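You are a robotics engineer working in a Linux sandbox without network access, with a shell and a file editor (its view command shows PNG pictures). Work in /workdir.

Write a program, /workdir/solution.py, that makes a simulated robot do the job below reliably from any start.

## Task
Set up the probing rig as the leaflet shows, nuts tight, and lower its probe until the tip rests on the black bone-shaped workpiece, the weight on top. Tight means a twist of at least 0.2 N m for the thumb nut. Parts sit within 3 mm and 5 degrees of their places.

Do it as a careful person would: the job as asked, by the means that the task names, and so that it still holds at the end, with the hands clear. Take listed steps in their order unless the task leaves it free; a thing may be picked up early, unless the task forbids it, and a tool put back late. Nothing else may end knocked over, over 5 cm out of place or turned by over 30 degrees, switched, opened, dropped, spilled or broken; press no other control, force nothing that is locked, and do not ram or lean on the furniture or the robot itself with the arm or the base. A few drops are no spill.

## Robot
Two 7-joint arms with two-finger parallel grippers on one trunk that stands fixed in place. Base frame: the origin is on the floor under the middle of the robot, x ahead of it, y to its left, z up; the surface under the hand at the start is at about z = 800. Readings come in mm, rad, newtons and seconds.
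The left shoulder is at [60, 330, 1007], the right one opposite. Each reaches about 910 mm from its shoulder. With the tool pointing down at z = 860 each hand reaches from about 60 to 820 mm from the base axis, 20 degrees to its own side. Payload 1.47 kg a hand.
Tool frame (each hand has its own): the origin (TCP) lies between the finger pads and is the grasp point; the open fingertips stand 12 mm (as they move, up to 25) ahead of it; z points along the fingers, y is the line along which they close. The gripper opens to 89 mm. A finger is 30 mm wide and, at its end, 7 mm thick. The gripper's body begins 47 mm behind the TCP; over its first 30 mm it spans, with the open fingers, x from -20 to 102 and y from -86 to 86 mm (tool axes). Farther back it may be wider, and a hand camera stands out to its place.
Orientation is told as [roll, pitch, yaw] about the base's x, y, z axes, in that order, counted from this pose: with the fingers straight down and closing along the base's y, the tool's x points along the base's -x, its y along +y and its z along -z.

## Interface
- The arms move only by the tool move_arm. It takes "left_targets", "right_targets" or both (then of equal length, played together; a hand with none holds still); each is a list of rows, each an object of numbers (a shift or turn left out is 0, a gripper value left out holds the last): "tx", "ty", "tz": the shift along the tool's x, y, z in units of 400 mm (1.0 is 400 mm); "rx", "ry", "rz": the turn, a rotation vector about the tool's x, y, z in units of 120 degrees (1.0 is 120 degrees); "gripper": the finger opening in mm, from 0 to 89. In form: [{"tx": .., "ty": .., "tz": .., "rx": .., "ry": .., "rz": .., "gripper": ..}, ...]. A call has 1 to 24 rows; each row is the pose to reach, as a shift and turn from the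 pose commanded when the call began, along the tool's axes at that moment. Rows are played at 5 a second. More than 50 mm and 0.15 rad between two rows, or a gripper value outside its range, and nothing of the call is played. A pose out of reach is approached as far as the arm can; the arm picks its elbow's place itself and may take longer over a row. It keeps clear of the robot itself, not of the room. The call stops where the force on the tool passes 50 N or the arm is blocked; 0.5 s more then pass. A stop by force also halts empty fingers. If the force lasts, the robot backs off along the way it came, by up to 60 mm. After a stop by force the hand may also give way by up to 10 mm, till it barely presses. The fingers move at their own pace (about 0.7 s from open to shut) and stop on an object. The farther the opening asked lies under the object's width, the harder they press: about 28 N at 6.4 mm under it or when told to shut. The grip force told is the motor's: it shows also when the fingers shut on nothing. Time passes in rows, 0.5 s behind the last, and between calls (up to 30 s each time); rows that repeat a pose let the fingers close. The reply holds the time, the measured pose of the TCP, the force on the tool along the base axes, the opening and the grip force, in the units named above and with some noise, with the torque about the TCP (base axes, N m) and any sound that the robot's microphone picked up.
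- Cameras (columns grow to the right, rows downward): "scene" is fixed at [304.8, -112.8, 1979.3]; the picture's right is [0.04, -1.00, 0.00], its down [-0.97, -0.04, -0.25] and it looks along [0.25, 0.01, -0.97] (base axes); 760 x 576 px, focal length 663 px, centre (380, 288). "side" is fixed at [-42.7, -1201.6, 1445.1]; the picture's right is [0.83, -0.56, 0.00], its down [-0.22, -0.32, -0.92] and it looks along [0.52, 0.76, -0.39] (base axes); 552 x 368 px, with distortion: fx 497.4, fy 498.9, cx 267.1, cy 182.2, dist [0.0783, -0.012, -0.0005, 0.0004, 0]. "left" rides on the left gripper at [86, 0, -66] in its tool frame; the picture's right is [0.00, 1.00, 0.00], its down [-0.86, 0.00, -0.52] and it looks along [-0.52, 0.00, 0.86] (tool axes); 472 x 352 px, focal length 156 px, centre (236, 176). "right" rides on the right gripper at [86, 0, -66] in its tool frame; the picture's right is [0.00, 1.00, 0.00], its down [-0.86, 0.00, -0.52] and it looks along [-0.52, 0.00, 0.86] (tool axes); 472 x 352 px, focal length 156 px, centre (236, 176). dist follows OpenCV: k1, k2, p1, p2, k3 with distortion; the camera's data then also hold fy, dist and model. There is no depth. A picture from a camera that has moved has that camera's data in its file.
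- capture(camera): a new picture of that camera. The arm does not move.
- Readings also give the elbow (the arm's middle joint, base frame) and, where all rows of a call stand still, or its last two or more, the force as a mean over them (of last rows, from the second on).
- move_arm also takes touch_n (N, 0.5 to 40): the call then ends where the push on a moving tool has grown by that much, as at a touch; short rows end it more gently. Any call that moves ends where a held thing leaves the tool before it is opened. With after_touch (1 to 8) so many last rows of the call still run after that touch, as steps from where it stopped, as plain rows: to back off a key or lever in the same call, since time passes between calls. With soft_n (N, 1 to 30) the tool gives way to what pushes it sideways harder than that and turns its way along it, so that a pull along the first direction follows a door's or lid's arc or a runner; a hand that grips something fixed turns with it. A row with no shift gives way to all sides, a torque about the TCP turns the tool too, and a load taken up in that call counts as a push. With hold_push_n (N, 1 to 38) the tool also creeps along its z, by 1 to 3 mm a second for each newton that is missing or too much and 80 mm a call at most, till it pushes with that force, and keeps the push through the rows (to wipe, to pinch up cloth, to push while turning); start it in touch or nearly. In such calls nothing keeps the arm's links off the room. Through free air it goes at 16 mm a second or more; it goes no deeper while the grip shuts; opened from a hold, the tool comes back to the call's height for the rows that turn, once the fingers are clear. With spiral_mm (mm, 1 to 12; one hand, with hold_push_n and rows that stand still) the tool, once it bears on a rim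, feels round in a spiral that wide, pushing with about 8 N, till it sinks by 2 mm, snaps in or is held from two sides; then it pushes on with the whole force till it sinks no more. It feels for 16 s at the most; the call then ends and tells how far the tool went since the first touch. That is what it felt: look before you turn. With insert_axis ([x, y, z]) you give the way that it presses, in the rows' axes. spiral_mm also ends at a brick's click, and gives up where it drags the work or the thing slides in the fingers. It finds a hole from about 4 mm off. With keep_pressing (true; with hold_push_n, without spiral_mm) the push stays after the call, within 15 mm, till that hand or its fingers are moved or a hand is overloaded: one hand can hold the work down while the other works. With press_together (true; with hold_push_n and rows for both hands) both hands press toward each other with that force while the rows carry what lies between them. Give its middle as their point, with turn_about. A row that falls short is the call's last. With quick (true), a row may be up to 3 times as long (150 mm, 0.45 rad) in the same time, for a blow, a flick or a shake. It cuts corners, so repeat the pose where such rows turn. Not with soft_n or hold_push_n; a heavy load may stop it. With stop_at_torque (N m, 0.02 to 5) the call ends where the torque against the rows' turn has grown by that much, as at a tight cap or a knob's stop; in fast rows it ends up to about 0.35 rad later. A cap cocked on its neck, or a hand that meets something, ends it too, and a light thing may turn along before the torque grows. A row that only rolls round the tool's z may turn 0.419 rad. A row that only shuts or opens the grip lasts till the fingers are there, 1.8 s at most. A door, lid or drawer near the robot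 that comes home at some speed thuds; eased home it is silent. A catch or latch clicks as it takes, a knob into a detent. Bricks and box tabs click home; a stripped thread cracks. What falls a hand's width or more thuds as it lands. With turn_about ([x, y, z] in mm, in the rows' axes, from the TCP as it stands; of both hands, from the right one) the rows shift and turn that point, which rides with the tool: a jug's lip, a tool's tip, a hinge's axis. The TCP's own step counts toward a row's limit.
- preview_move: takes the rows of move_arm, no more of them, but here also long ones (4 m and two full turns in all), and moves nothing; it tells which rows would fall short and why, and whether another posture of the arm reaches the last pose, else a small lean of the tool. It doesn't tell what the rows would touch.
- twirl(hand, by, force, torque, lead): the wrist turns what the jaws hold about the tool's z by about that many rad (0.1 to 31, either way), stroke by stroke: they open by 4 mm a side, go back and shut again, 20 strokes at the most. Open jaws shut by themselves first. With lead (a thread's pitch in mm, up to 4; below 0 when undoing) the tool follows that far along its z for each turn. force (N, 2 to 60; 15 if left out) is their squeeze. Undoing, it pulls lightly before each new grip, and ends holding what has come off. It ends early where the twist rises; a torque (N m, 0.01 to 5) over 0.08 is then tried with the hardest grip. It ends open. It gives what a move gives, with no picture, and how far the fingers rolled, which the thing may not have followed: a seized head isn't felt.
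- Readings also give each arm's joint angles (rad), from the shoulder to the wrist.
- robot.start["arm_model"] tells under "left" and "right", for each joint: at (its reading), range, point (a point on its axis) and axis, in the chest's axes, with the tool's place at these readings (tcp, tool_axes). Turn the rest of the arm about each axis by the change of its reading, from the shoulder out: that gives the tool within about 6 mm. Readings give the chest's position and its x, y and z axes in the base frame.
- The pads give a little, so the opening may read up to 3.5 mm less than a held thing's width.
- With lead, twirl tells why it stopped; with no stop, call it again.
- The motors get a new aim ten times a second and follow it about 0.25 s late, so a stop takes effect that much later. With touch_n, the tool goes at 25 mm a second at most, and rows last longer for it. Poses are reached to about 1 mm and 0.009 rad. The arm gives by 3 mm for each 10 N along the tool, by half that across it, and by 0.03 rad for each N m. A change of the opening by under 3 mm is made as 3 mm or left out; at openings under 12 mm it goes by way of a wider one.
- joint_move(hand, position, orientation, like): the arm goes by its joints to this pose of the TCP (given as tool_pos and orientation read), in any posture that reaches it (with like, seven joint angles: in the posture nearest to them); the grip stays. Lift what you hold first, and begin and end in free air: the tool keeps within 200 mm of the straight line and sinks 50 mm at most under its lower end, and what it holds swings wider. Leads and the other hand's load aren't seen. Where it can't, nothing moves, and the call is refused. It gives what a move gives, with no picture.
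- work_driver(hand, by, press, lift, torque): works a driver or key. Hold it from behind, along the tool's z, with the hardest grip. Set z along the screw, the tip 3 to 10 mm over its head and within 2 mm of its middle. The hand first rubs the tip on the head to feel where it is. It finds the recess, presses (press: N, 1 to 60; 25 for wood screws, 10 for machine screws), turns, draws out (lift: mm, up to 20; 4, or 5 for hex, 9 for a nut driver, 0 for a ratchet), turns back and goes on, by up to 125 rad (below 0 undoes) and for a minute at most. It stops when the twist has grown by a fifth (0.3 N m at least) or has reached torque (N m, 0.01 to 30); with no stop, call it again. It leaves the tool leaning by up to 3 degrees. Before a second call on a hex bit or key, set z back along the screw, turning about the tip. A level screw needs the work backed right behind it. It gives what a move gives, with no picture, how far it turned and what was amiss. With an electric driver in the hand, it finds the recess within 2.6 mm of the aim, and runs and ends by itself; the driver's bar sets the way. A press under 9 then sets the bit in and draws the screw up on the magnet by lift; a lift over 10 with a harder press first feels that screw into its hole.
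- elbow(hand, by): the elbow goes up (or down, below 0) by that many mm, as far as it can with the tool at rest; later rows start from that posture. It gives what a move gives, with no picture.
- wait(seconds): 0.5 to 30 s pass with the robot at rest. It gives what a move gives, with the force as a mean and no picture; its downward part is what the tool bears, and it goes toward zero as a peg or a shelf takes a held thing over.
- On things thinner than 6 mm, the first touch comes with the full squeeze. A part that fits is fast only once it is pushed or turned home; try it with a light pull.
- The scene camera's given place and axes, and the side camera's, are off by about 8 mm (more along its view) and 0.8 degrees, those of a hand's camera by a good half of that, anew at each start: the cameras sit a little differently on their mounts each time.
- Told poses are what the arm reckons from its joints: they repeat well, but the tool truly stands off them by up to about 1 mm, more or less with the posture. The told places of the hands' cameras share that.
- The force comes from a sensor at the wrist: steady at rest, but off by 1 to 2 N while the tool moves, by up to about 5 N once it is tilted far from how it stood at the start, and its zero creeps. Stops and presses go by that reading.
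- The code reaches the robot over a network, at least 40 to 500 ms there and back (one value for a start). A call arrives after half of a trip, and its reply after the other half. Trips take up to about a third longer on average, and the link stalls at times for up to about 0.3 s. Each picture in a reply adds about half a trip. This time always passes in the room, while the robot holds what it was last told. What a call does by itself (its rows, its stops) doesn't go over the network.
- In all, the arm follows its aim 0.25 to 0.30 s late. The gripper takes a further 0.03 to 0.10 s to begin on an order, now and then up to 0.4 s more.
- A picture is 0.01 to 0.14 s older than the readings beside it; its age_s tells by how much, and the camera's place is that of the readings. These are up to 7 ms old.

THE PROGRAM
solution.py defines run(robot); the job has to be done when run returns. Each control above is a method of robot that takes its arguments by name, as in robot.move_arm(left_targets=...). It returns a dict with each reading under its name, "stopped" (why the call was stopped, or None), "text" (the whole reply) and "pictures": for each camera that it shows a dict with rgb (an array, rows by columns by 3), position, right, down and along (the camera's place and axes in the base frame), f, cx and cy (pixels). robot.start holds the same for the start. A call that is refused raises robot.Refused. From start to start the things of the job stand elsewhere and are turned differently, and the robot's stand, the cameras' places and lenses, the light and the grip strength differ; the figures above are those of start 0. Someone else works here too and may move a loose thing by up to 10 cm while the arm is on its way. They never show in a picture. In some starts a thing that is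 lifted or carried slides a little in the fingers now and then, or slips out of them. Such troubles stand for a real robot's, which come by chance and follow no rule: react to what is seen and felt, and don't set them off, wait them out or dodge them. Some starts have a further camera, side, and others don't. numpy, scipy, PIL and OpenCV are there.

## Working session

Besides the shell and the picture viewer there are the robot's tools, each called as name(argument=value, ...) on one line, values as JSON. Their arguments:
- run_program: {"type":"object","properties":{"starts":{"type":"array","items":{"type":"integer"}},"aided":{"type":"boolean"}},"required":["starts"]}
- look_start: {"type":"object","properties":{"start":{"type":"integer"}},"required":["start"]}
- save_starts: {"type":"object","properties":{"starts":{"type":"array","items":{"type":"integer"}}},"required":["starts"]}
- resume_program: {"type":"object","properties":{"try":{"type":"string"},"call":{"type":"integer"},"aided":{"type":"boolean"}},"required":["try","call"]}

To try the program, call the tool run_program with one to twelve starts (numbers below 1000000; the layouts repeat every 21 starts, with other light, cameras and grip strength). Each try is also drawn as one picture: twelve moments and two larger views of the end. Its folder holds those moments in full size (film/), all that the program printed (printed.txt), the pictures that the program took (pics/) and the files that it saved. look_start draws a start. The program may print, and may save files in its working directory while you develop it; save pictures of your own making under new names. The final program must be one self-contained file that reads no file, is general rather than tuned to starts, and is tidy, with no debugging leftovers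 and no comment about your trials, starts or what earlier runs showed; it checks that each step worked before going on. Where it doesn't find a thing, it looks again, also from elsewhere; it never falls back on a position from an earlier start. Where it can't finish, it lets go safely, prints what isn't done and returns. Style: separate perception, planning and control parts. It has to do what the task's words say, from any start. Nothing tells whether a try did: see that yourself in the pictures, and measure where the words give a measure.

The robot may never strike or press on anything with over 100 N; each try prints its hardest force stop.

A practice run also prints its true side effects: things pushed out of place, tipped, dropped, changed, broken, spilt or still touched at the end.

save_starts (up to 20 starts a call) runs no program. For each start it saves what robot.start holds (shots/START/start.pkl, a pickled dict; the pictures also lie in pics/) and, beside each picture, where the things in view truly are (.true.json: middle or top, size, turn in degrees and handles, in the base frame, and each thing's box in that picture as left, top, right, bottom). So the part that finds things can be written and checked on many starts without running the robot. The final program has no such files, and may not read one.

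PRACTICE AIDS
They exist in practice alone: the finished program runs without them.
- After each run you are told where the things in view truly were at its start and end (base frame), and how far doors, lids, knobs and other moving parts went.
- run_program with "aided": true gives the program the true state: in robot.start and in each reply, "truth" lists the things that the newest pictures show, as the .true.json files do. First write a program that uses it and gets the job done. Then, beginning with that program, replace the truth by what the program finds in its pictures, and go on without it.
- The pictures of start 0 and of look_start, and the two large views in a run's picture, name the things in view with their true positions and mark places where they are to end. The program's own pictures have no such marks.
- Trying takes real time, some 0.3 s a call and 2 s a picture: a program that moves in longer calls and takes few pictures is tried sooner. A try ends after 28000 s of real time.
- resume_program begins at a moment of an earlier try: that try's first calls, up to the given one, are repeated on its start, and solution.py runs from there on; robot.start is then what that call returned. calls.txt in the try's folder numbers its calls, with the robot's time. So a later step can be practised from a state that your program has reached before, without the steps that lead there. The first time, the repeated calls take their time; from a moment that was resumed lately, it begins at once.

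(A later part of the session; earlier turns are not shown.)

```bash
cd /workdir && sed -n 1,330p src/c_perception.py
```

```text
# ======================================================================================================================
# Perception
# ======================================================================================================================

DIRECTIONS = 8


def told_camera(picture):
    return pose(picture["position"], rotation_from_axes([picture["right"], picture["down"], picture["along"]]))


class View:
    """A picture with its camera, its edge and colour maps, and the place of the hand that took it."""

    def __init__(self, picture, told, correction=np.eye(4), tool=None, opening=None):
        self.told = told
        self.focal, self.centre = float(picture["f"]), np.array([picture["cx"] - 0.5, picture["cy"] - 0.5])
        self.tool, self.opening = tool, opening
        self.image = cv2.GaussianBlur(np.float32(picture["rgb"]), (0, 0), 0.7)
        self.rows, self.columns = self.image.shape[:2]
        self.correct(correction)
        self._find_tones()
        self._find_edges(np.float32(picture["rgb"]))

    def correct(self, correction):
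        """Takes the camera's true seat on its mount into account."""
        self.camera = self.told @ correction
        self.eye = self.camera[:3, 3]
        self.to_camera = inverse(self.camera)
        self.depth = self.hand_depth = np.full((self.rows, self.columns), np.inf, np.float32)
        if self.tool is not None:
            boxes = finger_boxes(self.opening) + housing_boxes(self.opening)[:3]
            for box in boxes:
                self._paint(self.depth, apply(self.tool, lattice(*box)), 0.0)
            self.depth = self.hand_depth = cv2.erode(self.depth, np.ones((3, 3)))

    def from_tool(self):
        """The same view, told in the frame of the tool that took it."""
        view = copy.copy(self)
        view.camera = inverse(self.tool) @ self.camera
        view.eye, view.to_camera, view.tool = view.camera[:3, 3], inverse(view.camera), np.eye(4)
        return view

    def project(self, points):
        local = apply(self.to_camera, points)
        return local[..., :2] * self.focal / np.maximum(local[..., 2:], 5.0) + self.centre, local[..., 2]

    def hide_behind(self, parts, plates=()):
        """Notes at what depth known parts cover the picture, and blanks out the edges of known plates."""
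        self.depth = np.full_like(self.hand_depth, np.inf)
        pieces = [piece for part in parts for piece in part.pieces()]
        pixels, depths = self.project(np.reshape([piece.mean(0) for piece in pieces], (-1, 3)))
        for index in np.argsort(-depths):
            if depths[index] > 20.0 and np.abs(pixels[index] - self.centre).max() < self.columns:
                self._paint(self.depth, pieces[index], depths[index])
        self.depth = np.minimum(cv2.erode(self.depth, np.ones((3, 3))), self.hand_depth)
        blank = np.zeros(self.depth.shape, np.uint8)
        for plate in plates:
            pixels, depths, _, lengths, _ = outline_in(self, plate.shape, plate.pose[None], True)
            blank.ravel()[self.cells(pixels[0], depths[0])[0][lengths[0] > 0.0]] = 1 + plate.shape.printed
        self.depth[(cv2.dilate(blank, np.ones((3, 3))) > 0) | (cv2.dilate(blank, np.ones((5, 5))) > 1)] = 0.0

    def cells(self, pixels, depths, slack=6.0):
        """Flat pixel indices of projected points, and whether the points are in plain view."""
        column, row = np.rint(pixels[..., 0]).astype(np.int32), np.rint(pixels[..., 1]).astype(np.int32)
        inside = (column > 1) & (column < self.columns - 2) & (row > 1) & (row < self.rows - 2) & (depths > 20.0)
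        index = (row * self.columns + column) * inside
        return index, inside & (self.depth.ravel()[index] > depths + slack)

    def _paint(self, canvas, points, value):
        pixels = np.clip(self.project(points)[0], -3000, 3000)
        cv2.fillConvexPoly(canvas, cv2.convexHull(np.int32(np.rint(pixels))), float(value))

    def _find_tones(self):
        colours = self.image[self.hand_depth > 0][::7]
        light = colours.sum(1)
        table = np.median(colours[(light >= np.percentile(light, 65)) & (light <= np.percentile(light, 92))], 0)
        table = np.maximum(table, table[0] * np.array([1.0, 0.8, 0.65]))
        red, green, blue = np.moveaxis((self.image + 6.0) / (table + 6.0), -1, 0)
        is_red = (red > 1.55 * green) & (red > 1.4 * blue) & (red > 0.22)
        is_brass = (blue < 0.62 * green) & (green > 0.62 * red) & (red > 0.2)
        is_blue = (blue > 1.75 * red) & (blue > 0.25)
        plain = ~(is_red | is_brass | is_blue)
        self.tones = np.stack([plain & (green > 0.14), plain & (green < 0.52), is_red, is_brass, is_blue]).reshape(5, -1)

    def _find_edges(self, raw):
        smooth = cv2.GaussianBlur(raw, (0, 0), 1.0)
        crisp = smooth - 0.6 * cv2.GaussianBlur(raw, (0, 0), 3.0)
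        dx, dy = (cv2.Sobel(crisp, cv2.CV_32F, *order, scale=1 / 8) for order in ((1, 0), (0, 1)))
        xx, yy, xy = (dx * dx).mean(2), (dy * dy).mean(2), (dx * dy).mean(2)
        steepness = np.sqrt(np.hypot(xx - yy, 2 * xy))
        angle = 0.5 * np.arctan2(2 * xy, xx - yy)
        self.noise = max(0.3, float(np.percentile(steepness[self.hand_depth > 0], 45)))
        column, row = np.meshgrid(np.arange(self.columns, dtype=np.float32), np.arange(self.rows, dtype=np.float32))
        crest = np.ones(steepness.shape, bool)
        for side in (-1.0, 1.0):
            crest &= steepness >= cv2.remap(steepness, column + side * np.cos(angle), row + side * np.sin(angle),
                                            cv2.INTER_LINEAR)
        floor = 2.6 * self.noise + 0.2 * cv2.dilate(steepness, np.ones((7, 7)))
        strength = crest * steepness ** 3 / (steepness ** 3 + floor ** 3)
        narrow, wide = [], []
        for k in range(DIRECTIONS):
            aligned = np.float32(strength * np.maximum(np.cos(2 * (angle - k * np.pi / DIRECTIONS)), 0.0) ** 2)
            narrow.append(cv2.GaussianBlur(cv2.dilate(aligned, np.ones((3, 3))) * 0.7 + aligned * 0.3, (0, 0), 0.5))
            spread = cv2.GaussianBlur(cv2.dilate(aligned, np.ones((3, 3))), (0, 0), 1.3)
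            wide.append(np.clip(1.3 * (spread - 0.6 * cv2.blur(spread, (17, 17))), 0.0, 1.0))
        self.distances = [cv2.distanceTransform(np.uint8(~cue).reshape(crest.shape), cv2.DIST_L1, 3, dstType=cv2.CV_8U).ravel()
                          for cue in (strength > 0.35, *self.tones[1:])]
        self.edges = {False: np.uint8(np.array(narrow) * 255).ravel(), True: np.uint8(np.array(wide) * 255).ravel()}


def outline_in(view, shape, poses, fine):
    """A shape's marks in a view: pixels, depths, unit normals and lengths in pixels, with the marks themselves."""
    relative = np.float32(view.to_camera @ poses)
    eyes = -np.einsum("nji,nj->ni", relative[:, :3, :3], relative[:, :3, 3])
    marks = shape.marks(eyes, fine)
    spin = np.swapaxes(relative[:, :3, :3], 1, 2)
    points, tangents = marks.points @ spin + relative[:, None, :3, 3], marks.tangents @ spin
    depths = np.maximum(points[..., 2], 5.0)
    rays = points[..., :2] / depths[..., None]
    run = tangents[..., :2] - rays * tangents[..., 2:]
    stretch = np.sqrt(run[..., 0] ** 2 + run[..., 1] ** 2) + 1e-6
    normals = np.stack([-run[..., 1], run[..., 0]], -1) / stretch[..., None]
    return rays * view.focal + np.float32(view.centre), depths, normals, marks.lengths * stretch * view.focal / depths, marks


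def score(shape, poses, views, wide=False):
    """How well the views bear out each pose, from 0 to 1: edges where they belong, and the right colours."""
    found, sought, right_colour, coloured = np.zeros((4, len(poses)), np.float32)
    centres = apply(poses, shape.anchor)
    for view in views:
        pixels, depths = view.project(centres)
        margin = shape.size * view.focal / np.maximum(depths, 20.0)
        near = (depths > 20.0) & np.all(np.abs(pixels - view.centre) < view.centre + margin[:, None], axis=1)
        if view.tool is not None:
            near &= np.linalg.norm(centres - view.eye, axis=1) < 330.0 + shape.size
        chosen = np.flatnonzero(near)
        for batch in np.array_split(chosen, len(chosen) // 1500 + 1) if len(chosen) else ():
            pixels, depths, normals, lengths, marks = outline_in(view, shape, poses[batch], False)
            index, seen = view.cells(pixels, depths)
            direction = np.rint(np.arctan2(normals[..., 1], normals[..., 0]) * (DIRECTIONS / np.pi)).astype(np.int32)
            lengths = lengths * seen
            response = view.edges[wide][(direction % DIRECTIONS) * (view.rows * view.columns) + index]
            found[batch] += np.sum(lengths * response, 1) / 255
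            sought[batch] += lengths.sum(1)
            if len(marks.tones):
                index, seen = view.cells(*view.project(apply(poses[batch], marks.spots)))
                weights = marks.spot_weights * seen
                right_colour[batch] += np.sum(weights * view.tones[marks.tones, index], 1)
                coloured[batch] += weights.sum(1)
    return found / (sought + 40.0) * (0.15 + 0.85 * (right_colour + 1e-3) / (coloured + 1e-3))


def best_apart(shape, poses, scores, count, spacing, angle=0.5):
    """Indices of the best poses that differ from one another."""
    order = np.argsort(-scores)[:6000]
    centres, axes = apply(poses[order], shape.anchor), poses[order, :3, 2 if shape.round else 0]
    alive, kept = np.ones(len(order), bool), []
    while alive.any() and len(kept) < count:
        k = np.argmax(alive)
        kept.append(order[k])
        alive &= (np.linalg.norm(centres - centres[k], axis=1) > spacing) | (axes @ axes[k] < np.cos(angle))
    return np.array(kept, int)


def climb(shape, poses, views, spread, rounds=6, tries=40):
    """Improves each pose by a shrinking random search; `spread` holds the first step sizes along and about x, y, z."""
    random = np.random.default_rng(0)
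    for k in range(rounds):
        steps = random.normal(size=(len(poses), tries, 6)) * spread * 0.72 ** k
        steps[:, 0] = 0.0
        trials = twisted(poses[:, None], steps, apply(poses, shape.anchor)[:, None])
        scores = score(shape, trials.reshape(-1, 4, 4), views, wide=k < rounds // 2).reshape(len(poses), tries)
        poses = trials[np.arange(len(poses)), scores.argmax(1)]
    return poses, scores.max(1)


def match_edges(view, shape, frame, width, floor):
    """Looks for the edge (or printed line) next to each visible mark.

    Gives the marks' places, how far their pictures move along the normal for a shift of one mm, the offsets to the
    edges in pixels, the edges' strengths from 0 to 1, and the marks' lengths in pixels."""
    pixels, depths, normals, lengths, marks = outline_in(view, shape, frame[None], True)
    points = apply(frame, marks.points[0])
    keep = view.cells(pixels[0], depths[0], -4.0)[1] & (lengths[0] > 0.05) & (points[:, 2] > floor)
    pixels, depths, normals, lengths = (array[0][keep] for array in (pixels, depths, normals, lengths))
    if len(pixels) < 4:
        return None
    reach = np.ceil(2.5 * width) + 3.0
    offsets = np.arange(-reach, reach + 0.1, 0.5)
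    profile = 0.0
    for aside in (-1.0, 0.0, 1.0):
        path = pixels[:, None] + normals[:, None] * offsets[:, None] + aside * normals[:, None, ::-1] * [-1, 1]
        profile += cv2.remap(view.image, np.float32(path), None, cv2.INTER_LINEAR, borderMode=cv2.BORDER_REPLICATE) / 3
    if shape.printed:
        grey = profile.mean(2)
        signal, offsets = np.maximum(grey[:, 4:-4] - np.maximum(grey[:, :-8], grey[:, 8:]), 0.0) / 4, offsets[4:-4]
        peaks = grey[:, 4:-4]
    else:
        signal, offsets = np.sqrt(np.mean((profile[:, 3:] - profile[:, :-3]) ** 2, 2)) / 1.5, offsets[:-3] + 0.75
        peaks = signal
    floor = 4.5 * view.noise + 0.25 * signal.max(1, keepdims=True)
    strength = (signal ** 3 / (signal ** 3 + floor ** 3))[:, 1:-1]
    before, here, after = peaks[:, :-2], peaks[:, 1:-1], peaks[:, 2:]
    strength *= (here >= before) & (here > after)
    places = offsets[1:-1] + np.clip(0.25 * (before - after) / np.minimum(before + after - 2 * here, -1e-6), -0.3, 0.3)
    choice = np.argmax(strength * np.exp(-0.5 * (places / width) ** 2), 1)
    rows = np.arange(len(pixels))
    slope = np.c_[normals * view.focal, -np.sum(normals * (pixels - view.centre), 1)] / depths[:, None]
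    return points[keep], slope @ view.camera[:3, :3].T, places[rows, choice], strength[rows, choice], lengths


@dataclass
class Fit:
    pose: np.ndarray
    support: float
    seen: float
    information: np.ndarray


def fit(shape, frame, views, spread, widths=(2.5, 2.0, 1.5, 1.2, 1.0, 0.8, 0.8), play=0.6, axes=np.eye(3),
        floor=0.0, extras=()):
    """Draws a pose onto the edges in the views.

    `spread` is how far the pose may be off along and about `axes`, and `play` how far each camera may be off. Edges
    below `floor` are left out; `extras` are parts that are fixed in the same frame."""
    start = frame
    pivot = apply(frame, shape.anchor)
    basis = np.kron(np.eye(2), axes) * spread
    state = np.zeros(6 + 3 * len(views))
    support = seen = 0.0
    for width in widths:
        matrix, vector = np.eye(len(state)), -state.copy()
        support = seen = 0.0
        for (k, view), member in itertools.product(enumerate(views), [Part(shape, np.eye(4)), *extras]):
            own = np.r_[0:6, 6 + 3 * k:9 + 3 * k]
            matched = match_edges(view, member.shape, shifted(frame, play * state[own[6:]]) @ member.pose, width, floor)
            if matched is None:
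                continue
            points, slopes, offsets, strengths, lengths = matched
            jacobian = np.c_[np.c_[slopes, np.cross(points - pivot, slopes)] @ basis, play * slopes]
            weights = strengths * np.minimum(lengths, 4.0) / (1 + (offsets / (0.7 * width)) ** 2) ** 2
            matrix[np.ix_(own, own)] += jacobian.T @ (jacobian * weights[:, None])
            vector[own] += jacobian.T @ (weights * offsets)
            support += np.sum(lengths * strengths * np.exp(-0.5 * (offsets / 0.8) ** 2))
            seen += lengths.sum()
        state += 1.25 * np.linalg.solve(matrix, vector) if width > widths[-1] else np.linalg.solve(matrix, vector)
        frame = twisted(start, basis @ state[:6], pivot)
    covariance = basis @ np.linalg.inv(matrix)[:6, :6] @ basis.T
    return Fit(frame, support / (seen + 30.0), seen, np.linalg.inv(covariance + 1e-10 * np.eye(6)))


def leeway(across, up=1e-3, tilted=1e-5, turned=1e-5):
    """A spread for `fit`."""
    return np.array([across, across, up, tilted, tilted, turned])


def around(frame, pivot, reach, step, angles):
    """Poses shifted over the table and turned about the vertical."""
    shifts = spaced(-reach, reach, step)
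    moves = lattice(shifts, shifts, [0.0], [0.0], [0.0], angles)
    return twisted(frame, moves, apply(frame, pivot))


def find_in_scene(shape, view, places, angles):
    """The best few poses of a large flat thing in the scene camera's picture."""
    poses = pose(places[:, None], about("z", angles)).reshape(-1, 4, 4)
    dark = view.tones[DARK][view.cells(*view.project(apply(poses, shape.spots[::2])))[0]].mean(1)
    poses = poses[dark > 0.6]
    if not len(poses):
        return []
    poses = poses[best_apart(shape, poses, score(shape, poses, [view], wide=True), 8, 25.0, 0.2)]
    poses, scores = climb(shape, poses, [view], np.array([4, 4, 6, 0, 0, 3.0 / shape.size]), rounds=8)
    return [poses[k] for k in np.argsort(-scores)]


def find_print(view, guess, reach, angles):
    """Fits the base's printed pattern in one picture, searching round a guess."""
    poses = around(guess, np.zeros(3), reach, 2.5, angles)
    poses = poses[best_apart(BASE_PRINT, poses, score(BASE_PRINT, poses, [view], wide=True), 4, 6.0, 0.1)]
    poses, scores = climb(BASE_PRINT, poses, [view], np.array([2, 2, 4, 0.01, 0.01, 0.02]), rounds=8, tries=60)
    return fit(BASE_PRINT, poses[scores.argmax()], [view], leeway(9.0, 9.0, 0.03, 0.05), play=0.0)


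def find_plate(shape, views, guess, reach, turned):
    """Fits a tray or board that lies flat near a guess."""
    poses = around(guess, shape.anchor, reach, 4.0, spaced(-turned, turned, 0.025))
    poses = poses[best_apart(shape, poses, score(shape, poses, views, wide=True), 3, 8.0, 0.05)]
    fits = [fit(shape, frame, views, leeway(3.0, turned=0.02)) for frame in poses]
    return max(fits, key=lambda found: found.support).pose


def calibrate(sightings, base):
    """Finds the base and a hand camera's seat on its mount from (view, fit) pairs made with the camera as told."""
    arm_error = np.diag([0.5] * 3 + [0.002] * 3) ** 2
    whiten = [np.linalg.cholesky(np.linalg.inv(np.linalg.inv(found.information) + arm_error)).T for _, found in sightings]

    def unpack(values):
        return pose([values[0], values[1], base[2, 3]], about("z", values[2])), pose(values[3:6], turn(values[6:]))

    def misfit(values):
        frame, seat = unpack(values)
        rows = [values[3:] / ([8.0] * 3 + [0.012] * 3)]
        for (view, found), scale in zip(sightings, whiten):
            expected = view.told @ inverse(view.told @ seat) @ frame
            shift = apply(expected, BASE_PRINT.anchor) - apply(found.pose, BASE_PRINT.anchor)
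            rows.append(scale @ np.r_[shift, turn_vector(expected[:3, :3] @ found.pose[:3, :3].T)])
        return np.concatenate(rows)

    start = np.r_[base[:2, 3], heading(base), np.zeros(6)]
    return unpack(least_squares(misfit, start, loss="soft_l1", f_scale=2.0, x_scale="jac").x)


def resting_poses(shape, places, rotations):
    """The shape in each rotation with its anchor over each place and its lowest point at that place's height."""
    turned = shape.anchor @ np.swapaxes(rotations, 1, 2)
    turned[:, 2] = np.min(rotations[:, 2] @ shape.skin.T, 1)
    return pose(places[:, None] - turned, rotations).reshape(-1, 4, 4)


def likely_places(shape, views, places, height):
    """The places over which most views show the shape's colour or, for bare metal, some edge."""
    points = places + (height if shape.round else shape.height + 3.0) * UP
    hits, looks = np.zeros((2, len(places)))
    for view in views:
        pixels, depths = view.project(points)
        index, seen = view.cells(pixels, depths)
        seen &= np.linalg.norm(points - view.eye, axis=1) < 330.0
        bare = shape.radius * view.focal / np.maximum(depths, 20.0) if shape.cue in (METAL, BLUE) else 0.0
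        hits += seen * (view.distances[shape.cue][index] <= np.maximum(6.0, 1.3 * bare + 1.0))
```

```bash
cd /workdir && sed -n 331,640p src/c_perception.py
```

```text
        looks += seen
    return places[hits > 0.55 * looks + 0.3]


def overlap(first, second):
    """Whether two parts would take up the same room."""
    if np.linalg.norm(first.centre - second.centre) > 2.0 * (first.shape.size + second.shape.size):
        return False
    return any(np.any(one.shape.contains(apply(inverse(one.pose) @ other.pose, other.shape.core)))
               for one, other in ((first, second), (second, first)))


def grounded(shape, poses, ground):
    """Which poses rest on or near the ground without lying inside it."""
    return (ground.headroom(apply(poses, shape.core), 0.0) > -1.0) & (ground.headroom(apply(poses, shape.skin), 0.0) < 14.0)


def settled(shape, frame, ground):
    """The pose set down on the level surface that it all but stands or lies on, or the pose as it is."""
    slack = 0.09 if shape.size < 30.0 else 0.035
    flat = unit(frame[:3, 2] * [1.0, 1.0, 0.0])
    for axis in (UP, -UP, flat) if shape in (DOWEL, COLUMN, BUSH) else (UP, -UP):
        if frame[:3, 2] @ axis > np.cos(slack):
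            frame = aligned(frame, axis, shape.anchor)
    skin = apply(frame, shape.skin)
    drop = np.min(skin[:, 2] - ground.height(skin))
    return raised(frame, -drop) if -4.5 < drop < 2.5 else frame


def refit_resting(shape, frame, views, ground, across=1.5):
    """Refits a part that rests on the ground, keeping it there."""
    frame = settled(shape, frame, ground)
    wobble = 1e-3 if tilt(frame) < 1e-3 else 0.5 / shape.size
    found = fit(shape, frame, views, leeway(across, 0.3, wobble, min(0.1, across / shape.size)))
    found.pose = settled(shape, found.pose, ground)
    return found


def slide_along(shape, frame, views):
    """The best of the poses along the shape's long axis."""
    poses = frame @ pose(np.outer(np.arange(-12.0, 12.1, 1.5), UP if shape.round else [1.0, 0.0, 0.0]))
    return poses[np.argmax(score(shape, poses, views))]


def refine(shape, frame, views):
    wobble = min(0.15, 3.0 / shape.size)
    return fit(shape, frame, views, leeway(3.0, 3.0, wobble, wobble))


def attitudes(shape):
    """Sets of rotations in which a part may be found, the likeliest set first."""
    def all_round(count, lean_axis, leans):
        count //= 1 + (shape.reversible and leans[0] != 1.0)
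        span = np.pi if shape.reversible and leans[0] != 1.0 else 2 * np.pi
        return np.vstack([about("z", np.arange(count) * span / count) @ about(lean_axis, lean) for lean in leans])

    if not shape.round:
        return [all_round(120 if shape is BRIDGE else 48, "x", leans) for leans in ([0.0], [-0.6, 0.6], [-1.57, 1.57])]
    lying = all_round(60 if shape is PROBE else 36 if shape is COLUMN else 24, "y", [np.pi / 2])
    if shape is PROBE:
        return [np.eye(3)[None], lying]
    return [np.eye(3)[None], lying, all_round(16, "y", [1.0])] + [about("x", [np.pi])] * (shape in (BUSH, NUT))


def find_candidates(shape, views, ground, places, rotations, count):
    """Candidates for a part that rests at one of the places in about one of the rotations."""
    height = np.median(apply(resting_poses(shape, np.zeros((1, 3)), rotations), shape.anchor)[:, 2])
    poses = resting_poses(shape, likely_places(shape, views, places, height), rotations)
    poses = poses[ground.headroom(apply(poses, shape.core[::3]), 0.0) > -7.0]
    if not len(poses):
        return []
    starts = 10 + 4 * count if len(rotations) == 1 or not shape.round else 50
    poses = poses[best_apart(shape, poses, score(shape, poses, views, wide=True), starts, 9.0)]
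    poses, scores = climb(shape, poses, views, np.array([2.0] * 3 + [min(0.15, 4.0 / shape.size)] * 3))
    scores *= grounded(shape, poses, ground)
    fits = [refit_resting(shape, refine(shape, slide_along(shape, poses[k], views), views).pose, views, ground)
            for k in best_apart(shape, poses, scores, count + 3, 12.0)]
    poses = np.array([found.pose for found in fits])
    scores = score(shape, poses, views) * grounded(shape, poses, ground)
    return [Part(shape, found.pose, float(np.sqrt(found.support * value))) for found, value in zip(fits, scores)]


class World:
    """What is known of the bench, the base and the parts."""

    SURE, LIKELY, PRESENT = 0.52, 0.36, 0.3

    def __init__(self, scene):
        """Starts from the scene camera's picture, which shows the bench and the base roughly."""
        places = lattice(np.arange(450.0, 850.0, 6.0), np.arange(-250.0, 250.0, 6.0), [TABLE_LEVEL])
        self.bench = self._best(find_in_scene(BENCH, scene, places, np.radians(np.arange(-9.0, 9.1, 1.5))), "bench")
        self.bench[2, 3] = TABLE_LEVEL
        places = apply(self.bench, lattice(np.arange(-280.0, 60.0, 6.0), np.arange(-200.0, 200.0, 6.0), [0.0]))
        self.base = self._best(find_in_scene(BASE, scene, places, np.radians(np.arange(0.0, 180.0, 3.0))), "base")
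        self.base[2, 3] = TABLE_LEVEL + BASE_THICKNESS
        self.trays = [self.bench @ pose([*place, 0.0]) for place in TRAY_PLACES]
        self.loose, self.decoys = [], []
        self.mounted = {stud: pose(stud.place) for stud in STUDS}
        self.unexplored = [apply(self.bench, prism(TABLE_OUTLINE, 0.0, 85.0)),
                           apply(self.base, prism(BASE_OUTLINE, 0.0, STUD_HEIGHT)),
                           apply(self.trays[1], prism(circle(55.0, TUBE_PLACE), 0.0, TRAY_HEIGHT + PROBE.height))]

    @staticmethod
    def _best(poses, name):
        if not poses:
            raise Setback(f"the {name} was not found")
        return poses[0]

    def plates(self):
        return [Part(BOARD, self.bench), Part(PLATE, self.bench), Part(BASE, raised(self.base, -BASE_THICKNESS)),
                *(Part(TRAY, tray) for tray in self.trays)]

    def holders(self):
        return [Part(shape, tray @ pose([*place, TRAY_HEIGHT])) for tray, holders in zip(self.trays, TRAY_HOLDERS)
                for shape, place in holders]

    def things(self, *without):
        """All that stands on the plates and the table, but for the given loose parts or steps' parts."""
        return (self.holders() + [part for part in self.loose if part not in without]
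                + [Part(step.shape, self.base @ local) for step, local in self.mounted.items() if step not in without])

    def ground(self, things=()):
        return Terrain(TABLE_LEVEL, [piece for part in [*self.plates(), *things] for piece in part.pieces()])

    def terrain(self, *without):
        return Terrain(TABLE_LEVEL, [piece for part in self.plates() + self.things(*without) for piece in part.pieces()]
                       + [apply(self.bench, piece) for piece in BENCH_CLUTTER] + self.unexplored)

    def mask(self, views, without=None, load=None):
        """Prepares views for looking at one thing: the others hide what is behind them, and their edges do not count."""
        plates = [] if without is BASE else self.plates() + [Part(BASE_PRINT, self.base)]
        things = self.things(without)
        for view in views:
            view.hide_behind(things + ([Part(load.shape, view.tool @ load.pose)] if load else []), plates)

    def lacking(self, shape):
        """How many parts of this shape are neither mounted nor known to lie about."""
        return sum(step.shape is shape and step not in self.mounted for step in STEPS) - len(self.at_hand(shape))

    def at_hand(self, shape):
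        return [part for part in self.loose if part.shape is shape]

    def doubtful(self):
        """The loose parts that were seen only from afar, and either not clearly or not standing upright."""
        return [part for part in self.loose if not part.examined and (part.support < self.SURE or tilt(part.pose) > 0.05)]

    def in_the_way(self, step):
        """The loose parts that lie where a step's part is to go."""
        footprint = Terrain(0.0, Part(step.shape, self.goal(step)).pieces())
        return [part for part in self.loose if footprint.height(part.skin, 3.0).max() > 0.0]

    def review(self, step, views, spot, reach):
        """Finds anew what lies within reach of a spot, at a time when the given step is due."""
        if apart(self.base[:3, 3], spot) < reach + BASE.size and not self.follow_base(views):
            self.search_base(views)
        for part in [part for part in self.loose if apart(part.centre, spot) < reach]:
            if not self.follow_part(part, views):
                self.loose.remove(part)
        on_place = None
        if step not in self.mounted and self.lacking(step.shape) and apart(self.goal(step)[:3, 3], spot) < reach:
            on_place = self.find_on_place(step, views)
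        points = spot + lattice(*[spaced(-reach, reach, 4.0)] * 2, [0.0])
        for shape in PART_SHAPES:
            rival = on_place.support + 0.1 if on_place and shape is step.shape else 0.0
            self.search(shape, views, points[apart(points, spot) <= reach], max(self.LIKELY, rival))
        if on_place and on_place.support > self.PRESENT and self.lacking(step.shape):
            self.loose.append(Part(step.shape, on_place.pose, examined=True))
        for part in self.loose:
            part.examined |= apart(part.centre, spot) < 40.0
            if step not in self.mounted and part.shape is step.shape and self.in_place(step, part.pose):
                self.loose = [other for other in self.loose if other is not part]
                self.mounted[step] = inverse(self.base) @ part.pose

    def search(self, shape, views, points, least=LIKELY, on_top=False):
        """Looks for the lacking parts of one shape over these points of the table, and notes those found.

        They are taken to rest on the table or a plate or, with `on_top`, also on other things."""
        if not self.lacking(shape):
            return
        ground = self.ground(self.things() if on_top else ())
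        places = np.c_[points[:, :2], ground.height(points, 4.5)]
        candidates = []
        for rotations in attitudes(shape):
            if self.lacking(shape):
                self.mask(views)
                for part in find_candidates(shape, views, ground, places, rotations, self.lacking(shape)):
                    part.support -= 0.12 * sum(overlap(part, decoy) for decoy in self.decoys if decoy.shape is shape)
                    candidates.append(part)
                self._accept(candidates, max(least, self.SURE))
        self._accept(candidates, least)

    def _accept(self, candidates, least):
        for part in sorted(candidates, key=lambda candidate: -candidate.support):
            if (part.support >= least and self.lacking(part.shape)
                    and not any(overlap(part, other) for other in self.loose + self.things()[len(self.holders()):])):
                self.loose.append(part)

    def follow_base(self, views, load=None):
        """Refits the base, which shifts at a touch; tells whether the views bear it out."""
        found = self._fit_base(self.base, views, load)
        if found.support > 0.4:
            self.base = found.pose
        return found.support > 0.4

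    def search_base(self, views, load=None):
        """Looks for the base round the place where it stood; tells whether it was found."""
        for view in views:
            view.hide_behind([Part(load.shape, view.tool @ load.pose)] if load else [])
        poses = around(raised(self.base, -BASE_THICKNESS), BASE.anchor, 126.0, 6.0, np.arange(-1.6, 1.6, 0.05))
        poses = poses[best_apart(BASE, poses, score(BASE, poses, views, wide=True), 6, 12.0, 0.1)]
        poses = raised(climb(BASE, poses, views, np.array([3.0, 3.0, 0.0, 0.0, 0.0, 0.025]))[0], BASE_THICKNESS)
        fits = [self._fit_base(frame @ pose(np.zeros(3), about("z", angle)), views, load)
                for frame in poses for angle in (0.0, np.pi)]
        best = max(fits, key=lambda found: found.support)
        if best.support > 0.4:
            self.base = best.pose
        return best.support > 0.4

    def _fit_base(self, frame, views, load):
        known, self.base = self.base, frame
        self.mask(views, BASE, load)
        self.base = known
        return fit(BASE_PRINT, frame, views, leeway(2.0, turned=0.015), play=0.4,
                   extras=[Part(BASE, pose(-BASE_THICKNESS * UP))])

    def follow_part(self, part, views):
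        """Refits a loose part; tells whether the views show it there rather than a little way off or not at all."""
        self.mask(views, part)
        shape = part.shape
        found = refit_resting(shape, part.pose, views, self.ground())
        rivals = around(found.pose, shape.anchor, 15.0, 1.5, np.array([0.0, -4.0, 4.0, -8.0, 8.0]) / shape.size)
        best_rival = score(shape, rivals, views).max()
        if found.support < 0.22 or best_rival > 1.3 * score(shape, found.pose[None], views)[0] + 0.03:
            return False
        part.pose = found.pose
        return True

    def gone(self, views):
        """The loose parts, not yet looked at closely, that the views should show and do not."""
        self.mask(views)
        fits = {part: fit(part.shape, part.pose, views, leeway(2.0, 2.0, 0.02, 0.02)) for part in self.loose
                if not part.examined and np.linalg.norm(part.centre - views[0].eye) < 220.0}
        return [part for part, found in fits.items() if found.seen > 80.0 and found.support < 0.12]

    def fit_mounted(self, step, frame, views, spread, load=None):
        self.mask(views, step, load)
        return fit(step.shape, frame, views, spread, floor=apply(self.base, step.place)[2] + step.sunk - 1.0)

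    def find_on_place(self, step, views):
        """Fits a step's part anywhere on its way down into its place."""
        self.mask(views, step)
        heights = np.arange(0.0, step.stroke + 3.0, 1.0)
        poses = raised(self.goal(step), heights)
        merits = score(step.shape, poses, views) * np.where(heights < step.thread + 1.5, 1.1, 1.0)
        wobble = 0.5 / step.shape.size
        return self.fit_mounted(step, poses[merits.argmax()], views, leeway(0.8, 1.0, wobble, wobble / 2))

    def in_place(self, step, frame):
        """Whether a step's part sits where it belongs in this pose or, if it is screwed, anywhere on its thread."""
        goal, shape = self.goal(step), step.shape
        goal = raised(goal, np.clip(frame[2, 3] - goal[2, 3], 0.0, step.thread))
        askew = tilt(frame) if shape.round else gap(frame, goal)[1]
        return np.linalg.norm(apply(frame, shape.anchor) - apply(goal, shape.anchor)) < 2.7 and askew < 0.08

    def follow_mates(self, step, views, load):
        """Refits the parts that a step's part goes onto."""
        for mate in step.mates:
            if mate not in STUDS:
                spread = leeway(0.5, 0.3, 0.02 if mate.shape is PROBE else 0.003, 0.005)
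                found = self.fit_mounted(mate, self.base @ self.mounted[mate], views, spread, load)
                self.mounted[mate] = inverse(self.base) @ found.pose

    def goal(self, step):
        """Where a step's part is to go, given how its mates really stand."""
        frame = pose(step.place)
        if step.mates:
            tops = [mate.shape.height * UP for mate in step.mates]
            planned = np.array([mate.place + top for mate, top in zip(step.mates, tops)])
            real = np.array([apply(self.mounted[mate], top) for mate, top in zip(step.mates, tops)])
            turned = np.arctan2(*(real[-1] - real[0] + [1e-3, 0.0, 0.0])[1::-1])
            frame = pose(step.place + np.mean(real - planned, 0) * [1.0, 1.0, 0.0], about("z", turned))
        return self.base @ frame

    def follow_load(self, load, views, lifted_along):
        """The pose in which a held part now sits in the tool's frame.

        The grasp tells its place better than a picture does, so that place stands unless the views plainly show that
        the part has swung or slid between the pads: against the way it was lifted, downwards, or in between."""
        for view in views:
            view.hide_behind([], self.plates() + self.things() + [Part(BASE_PRINT, self.base)])
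        pads = np.array([0.0, 0.0, finger_reach(views[-1].opening) - 8.0])
        moves = lattice(np.arange(-3.0, 3.1, 1.0), [0.0], np.arange(-3.0, 18.1, 0.75), [0.0], np.arange(-6, 7) * 0.04, [0.0])
        prior = np.exp(-np.abs(moves) @ [0.06, 0.0, 0.005, 0.0, 1.2, 0.0])
        unmoved = np.all(np.abs(moves) <= [1.1, 0.0, 1.6, 0.0, 0.01, 0.0], axis=1)
        slopes = [np.arctan2(-up[0], -up[2]) for up in (lifted_along, views[-1].tool[2, :3])]
        views = [view.from_tool() for view in views]
        options, staying = [], 0.0
        for axes in about("y", spaced(min(slopes), max(slopes), 0.6)):
            poses = twisted(load.pose, moves @ np.kron(np.eye(2), axes).T, pads)
            merits = score(load.shape, poses, views) * prior
            options.append((merits.max(), poses[merits.argmax()], axes))
            staying = max(staying, merits[unmoved].max())
        merit, frame, axes = max(options, key=lambda option: option[0])
        if merit < 1.2 * staying + 0.02:
            return load.pose
        spread = np.array([0.4, 0.2, 1.5, 0.003, 0.01, 0.003])
        return fit(load.shape, frame, views, spread, (1.5, 1.2, 1.0, 0.8, 0.8), 0.0, axes).pose
```

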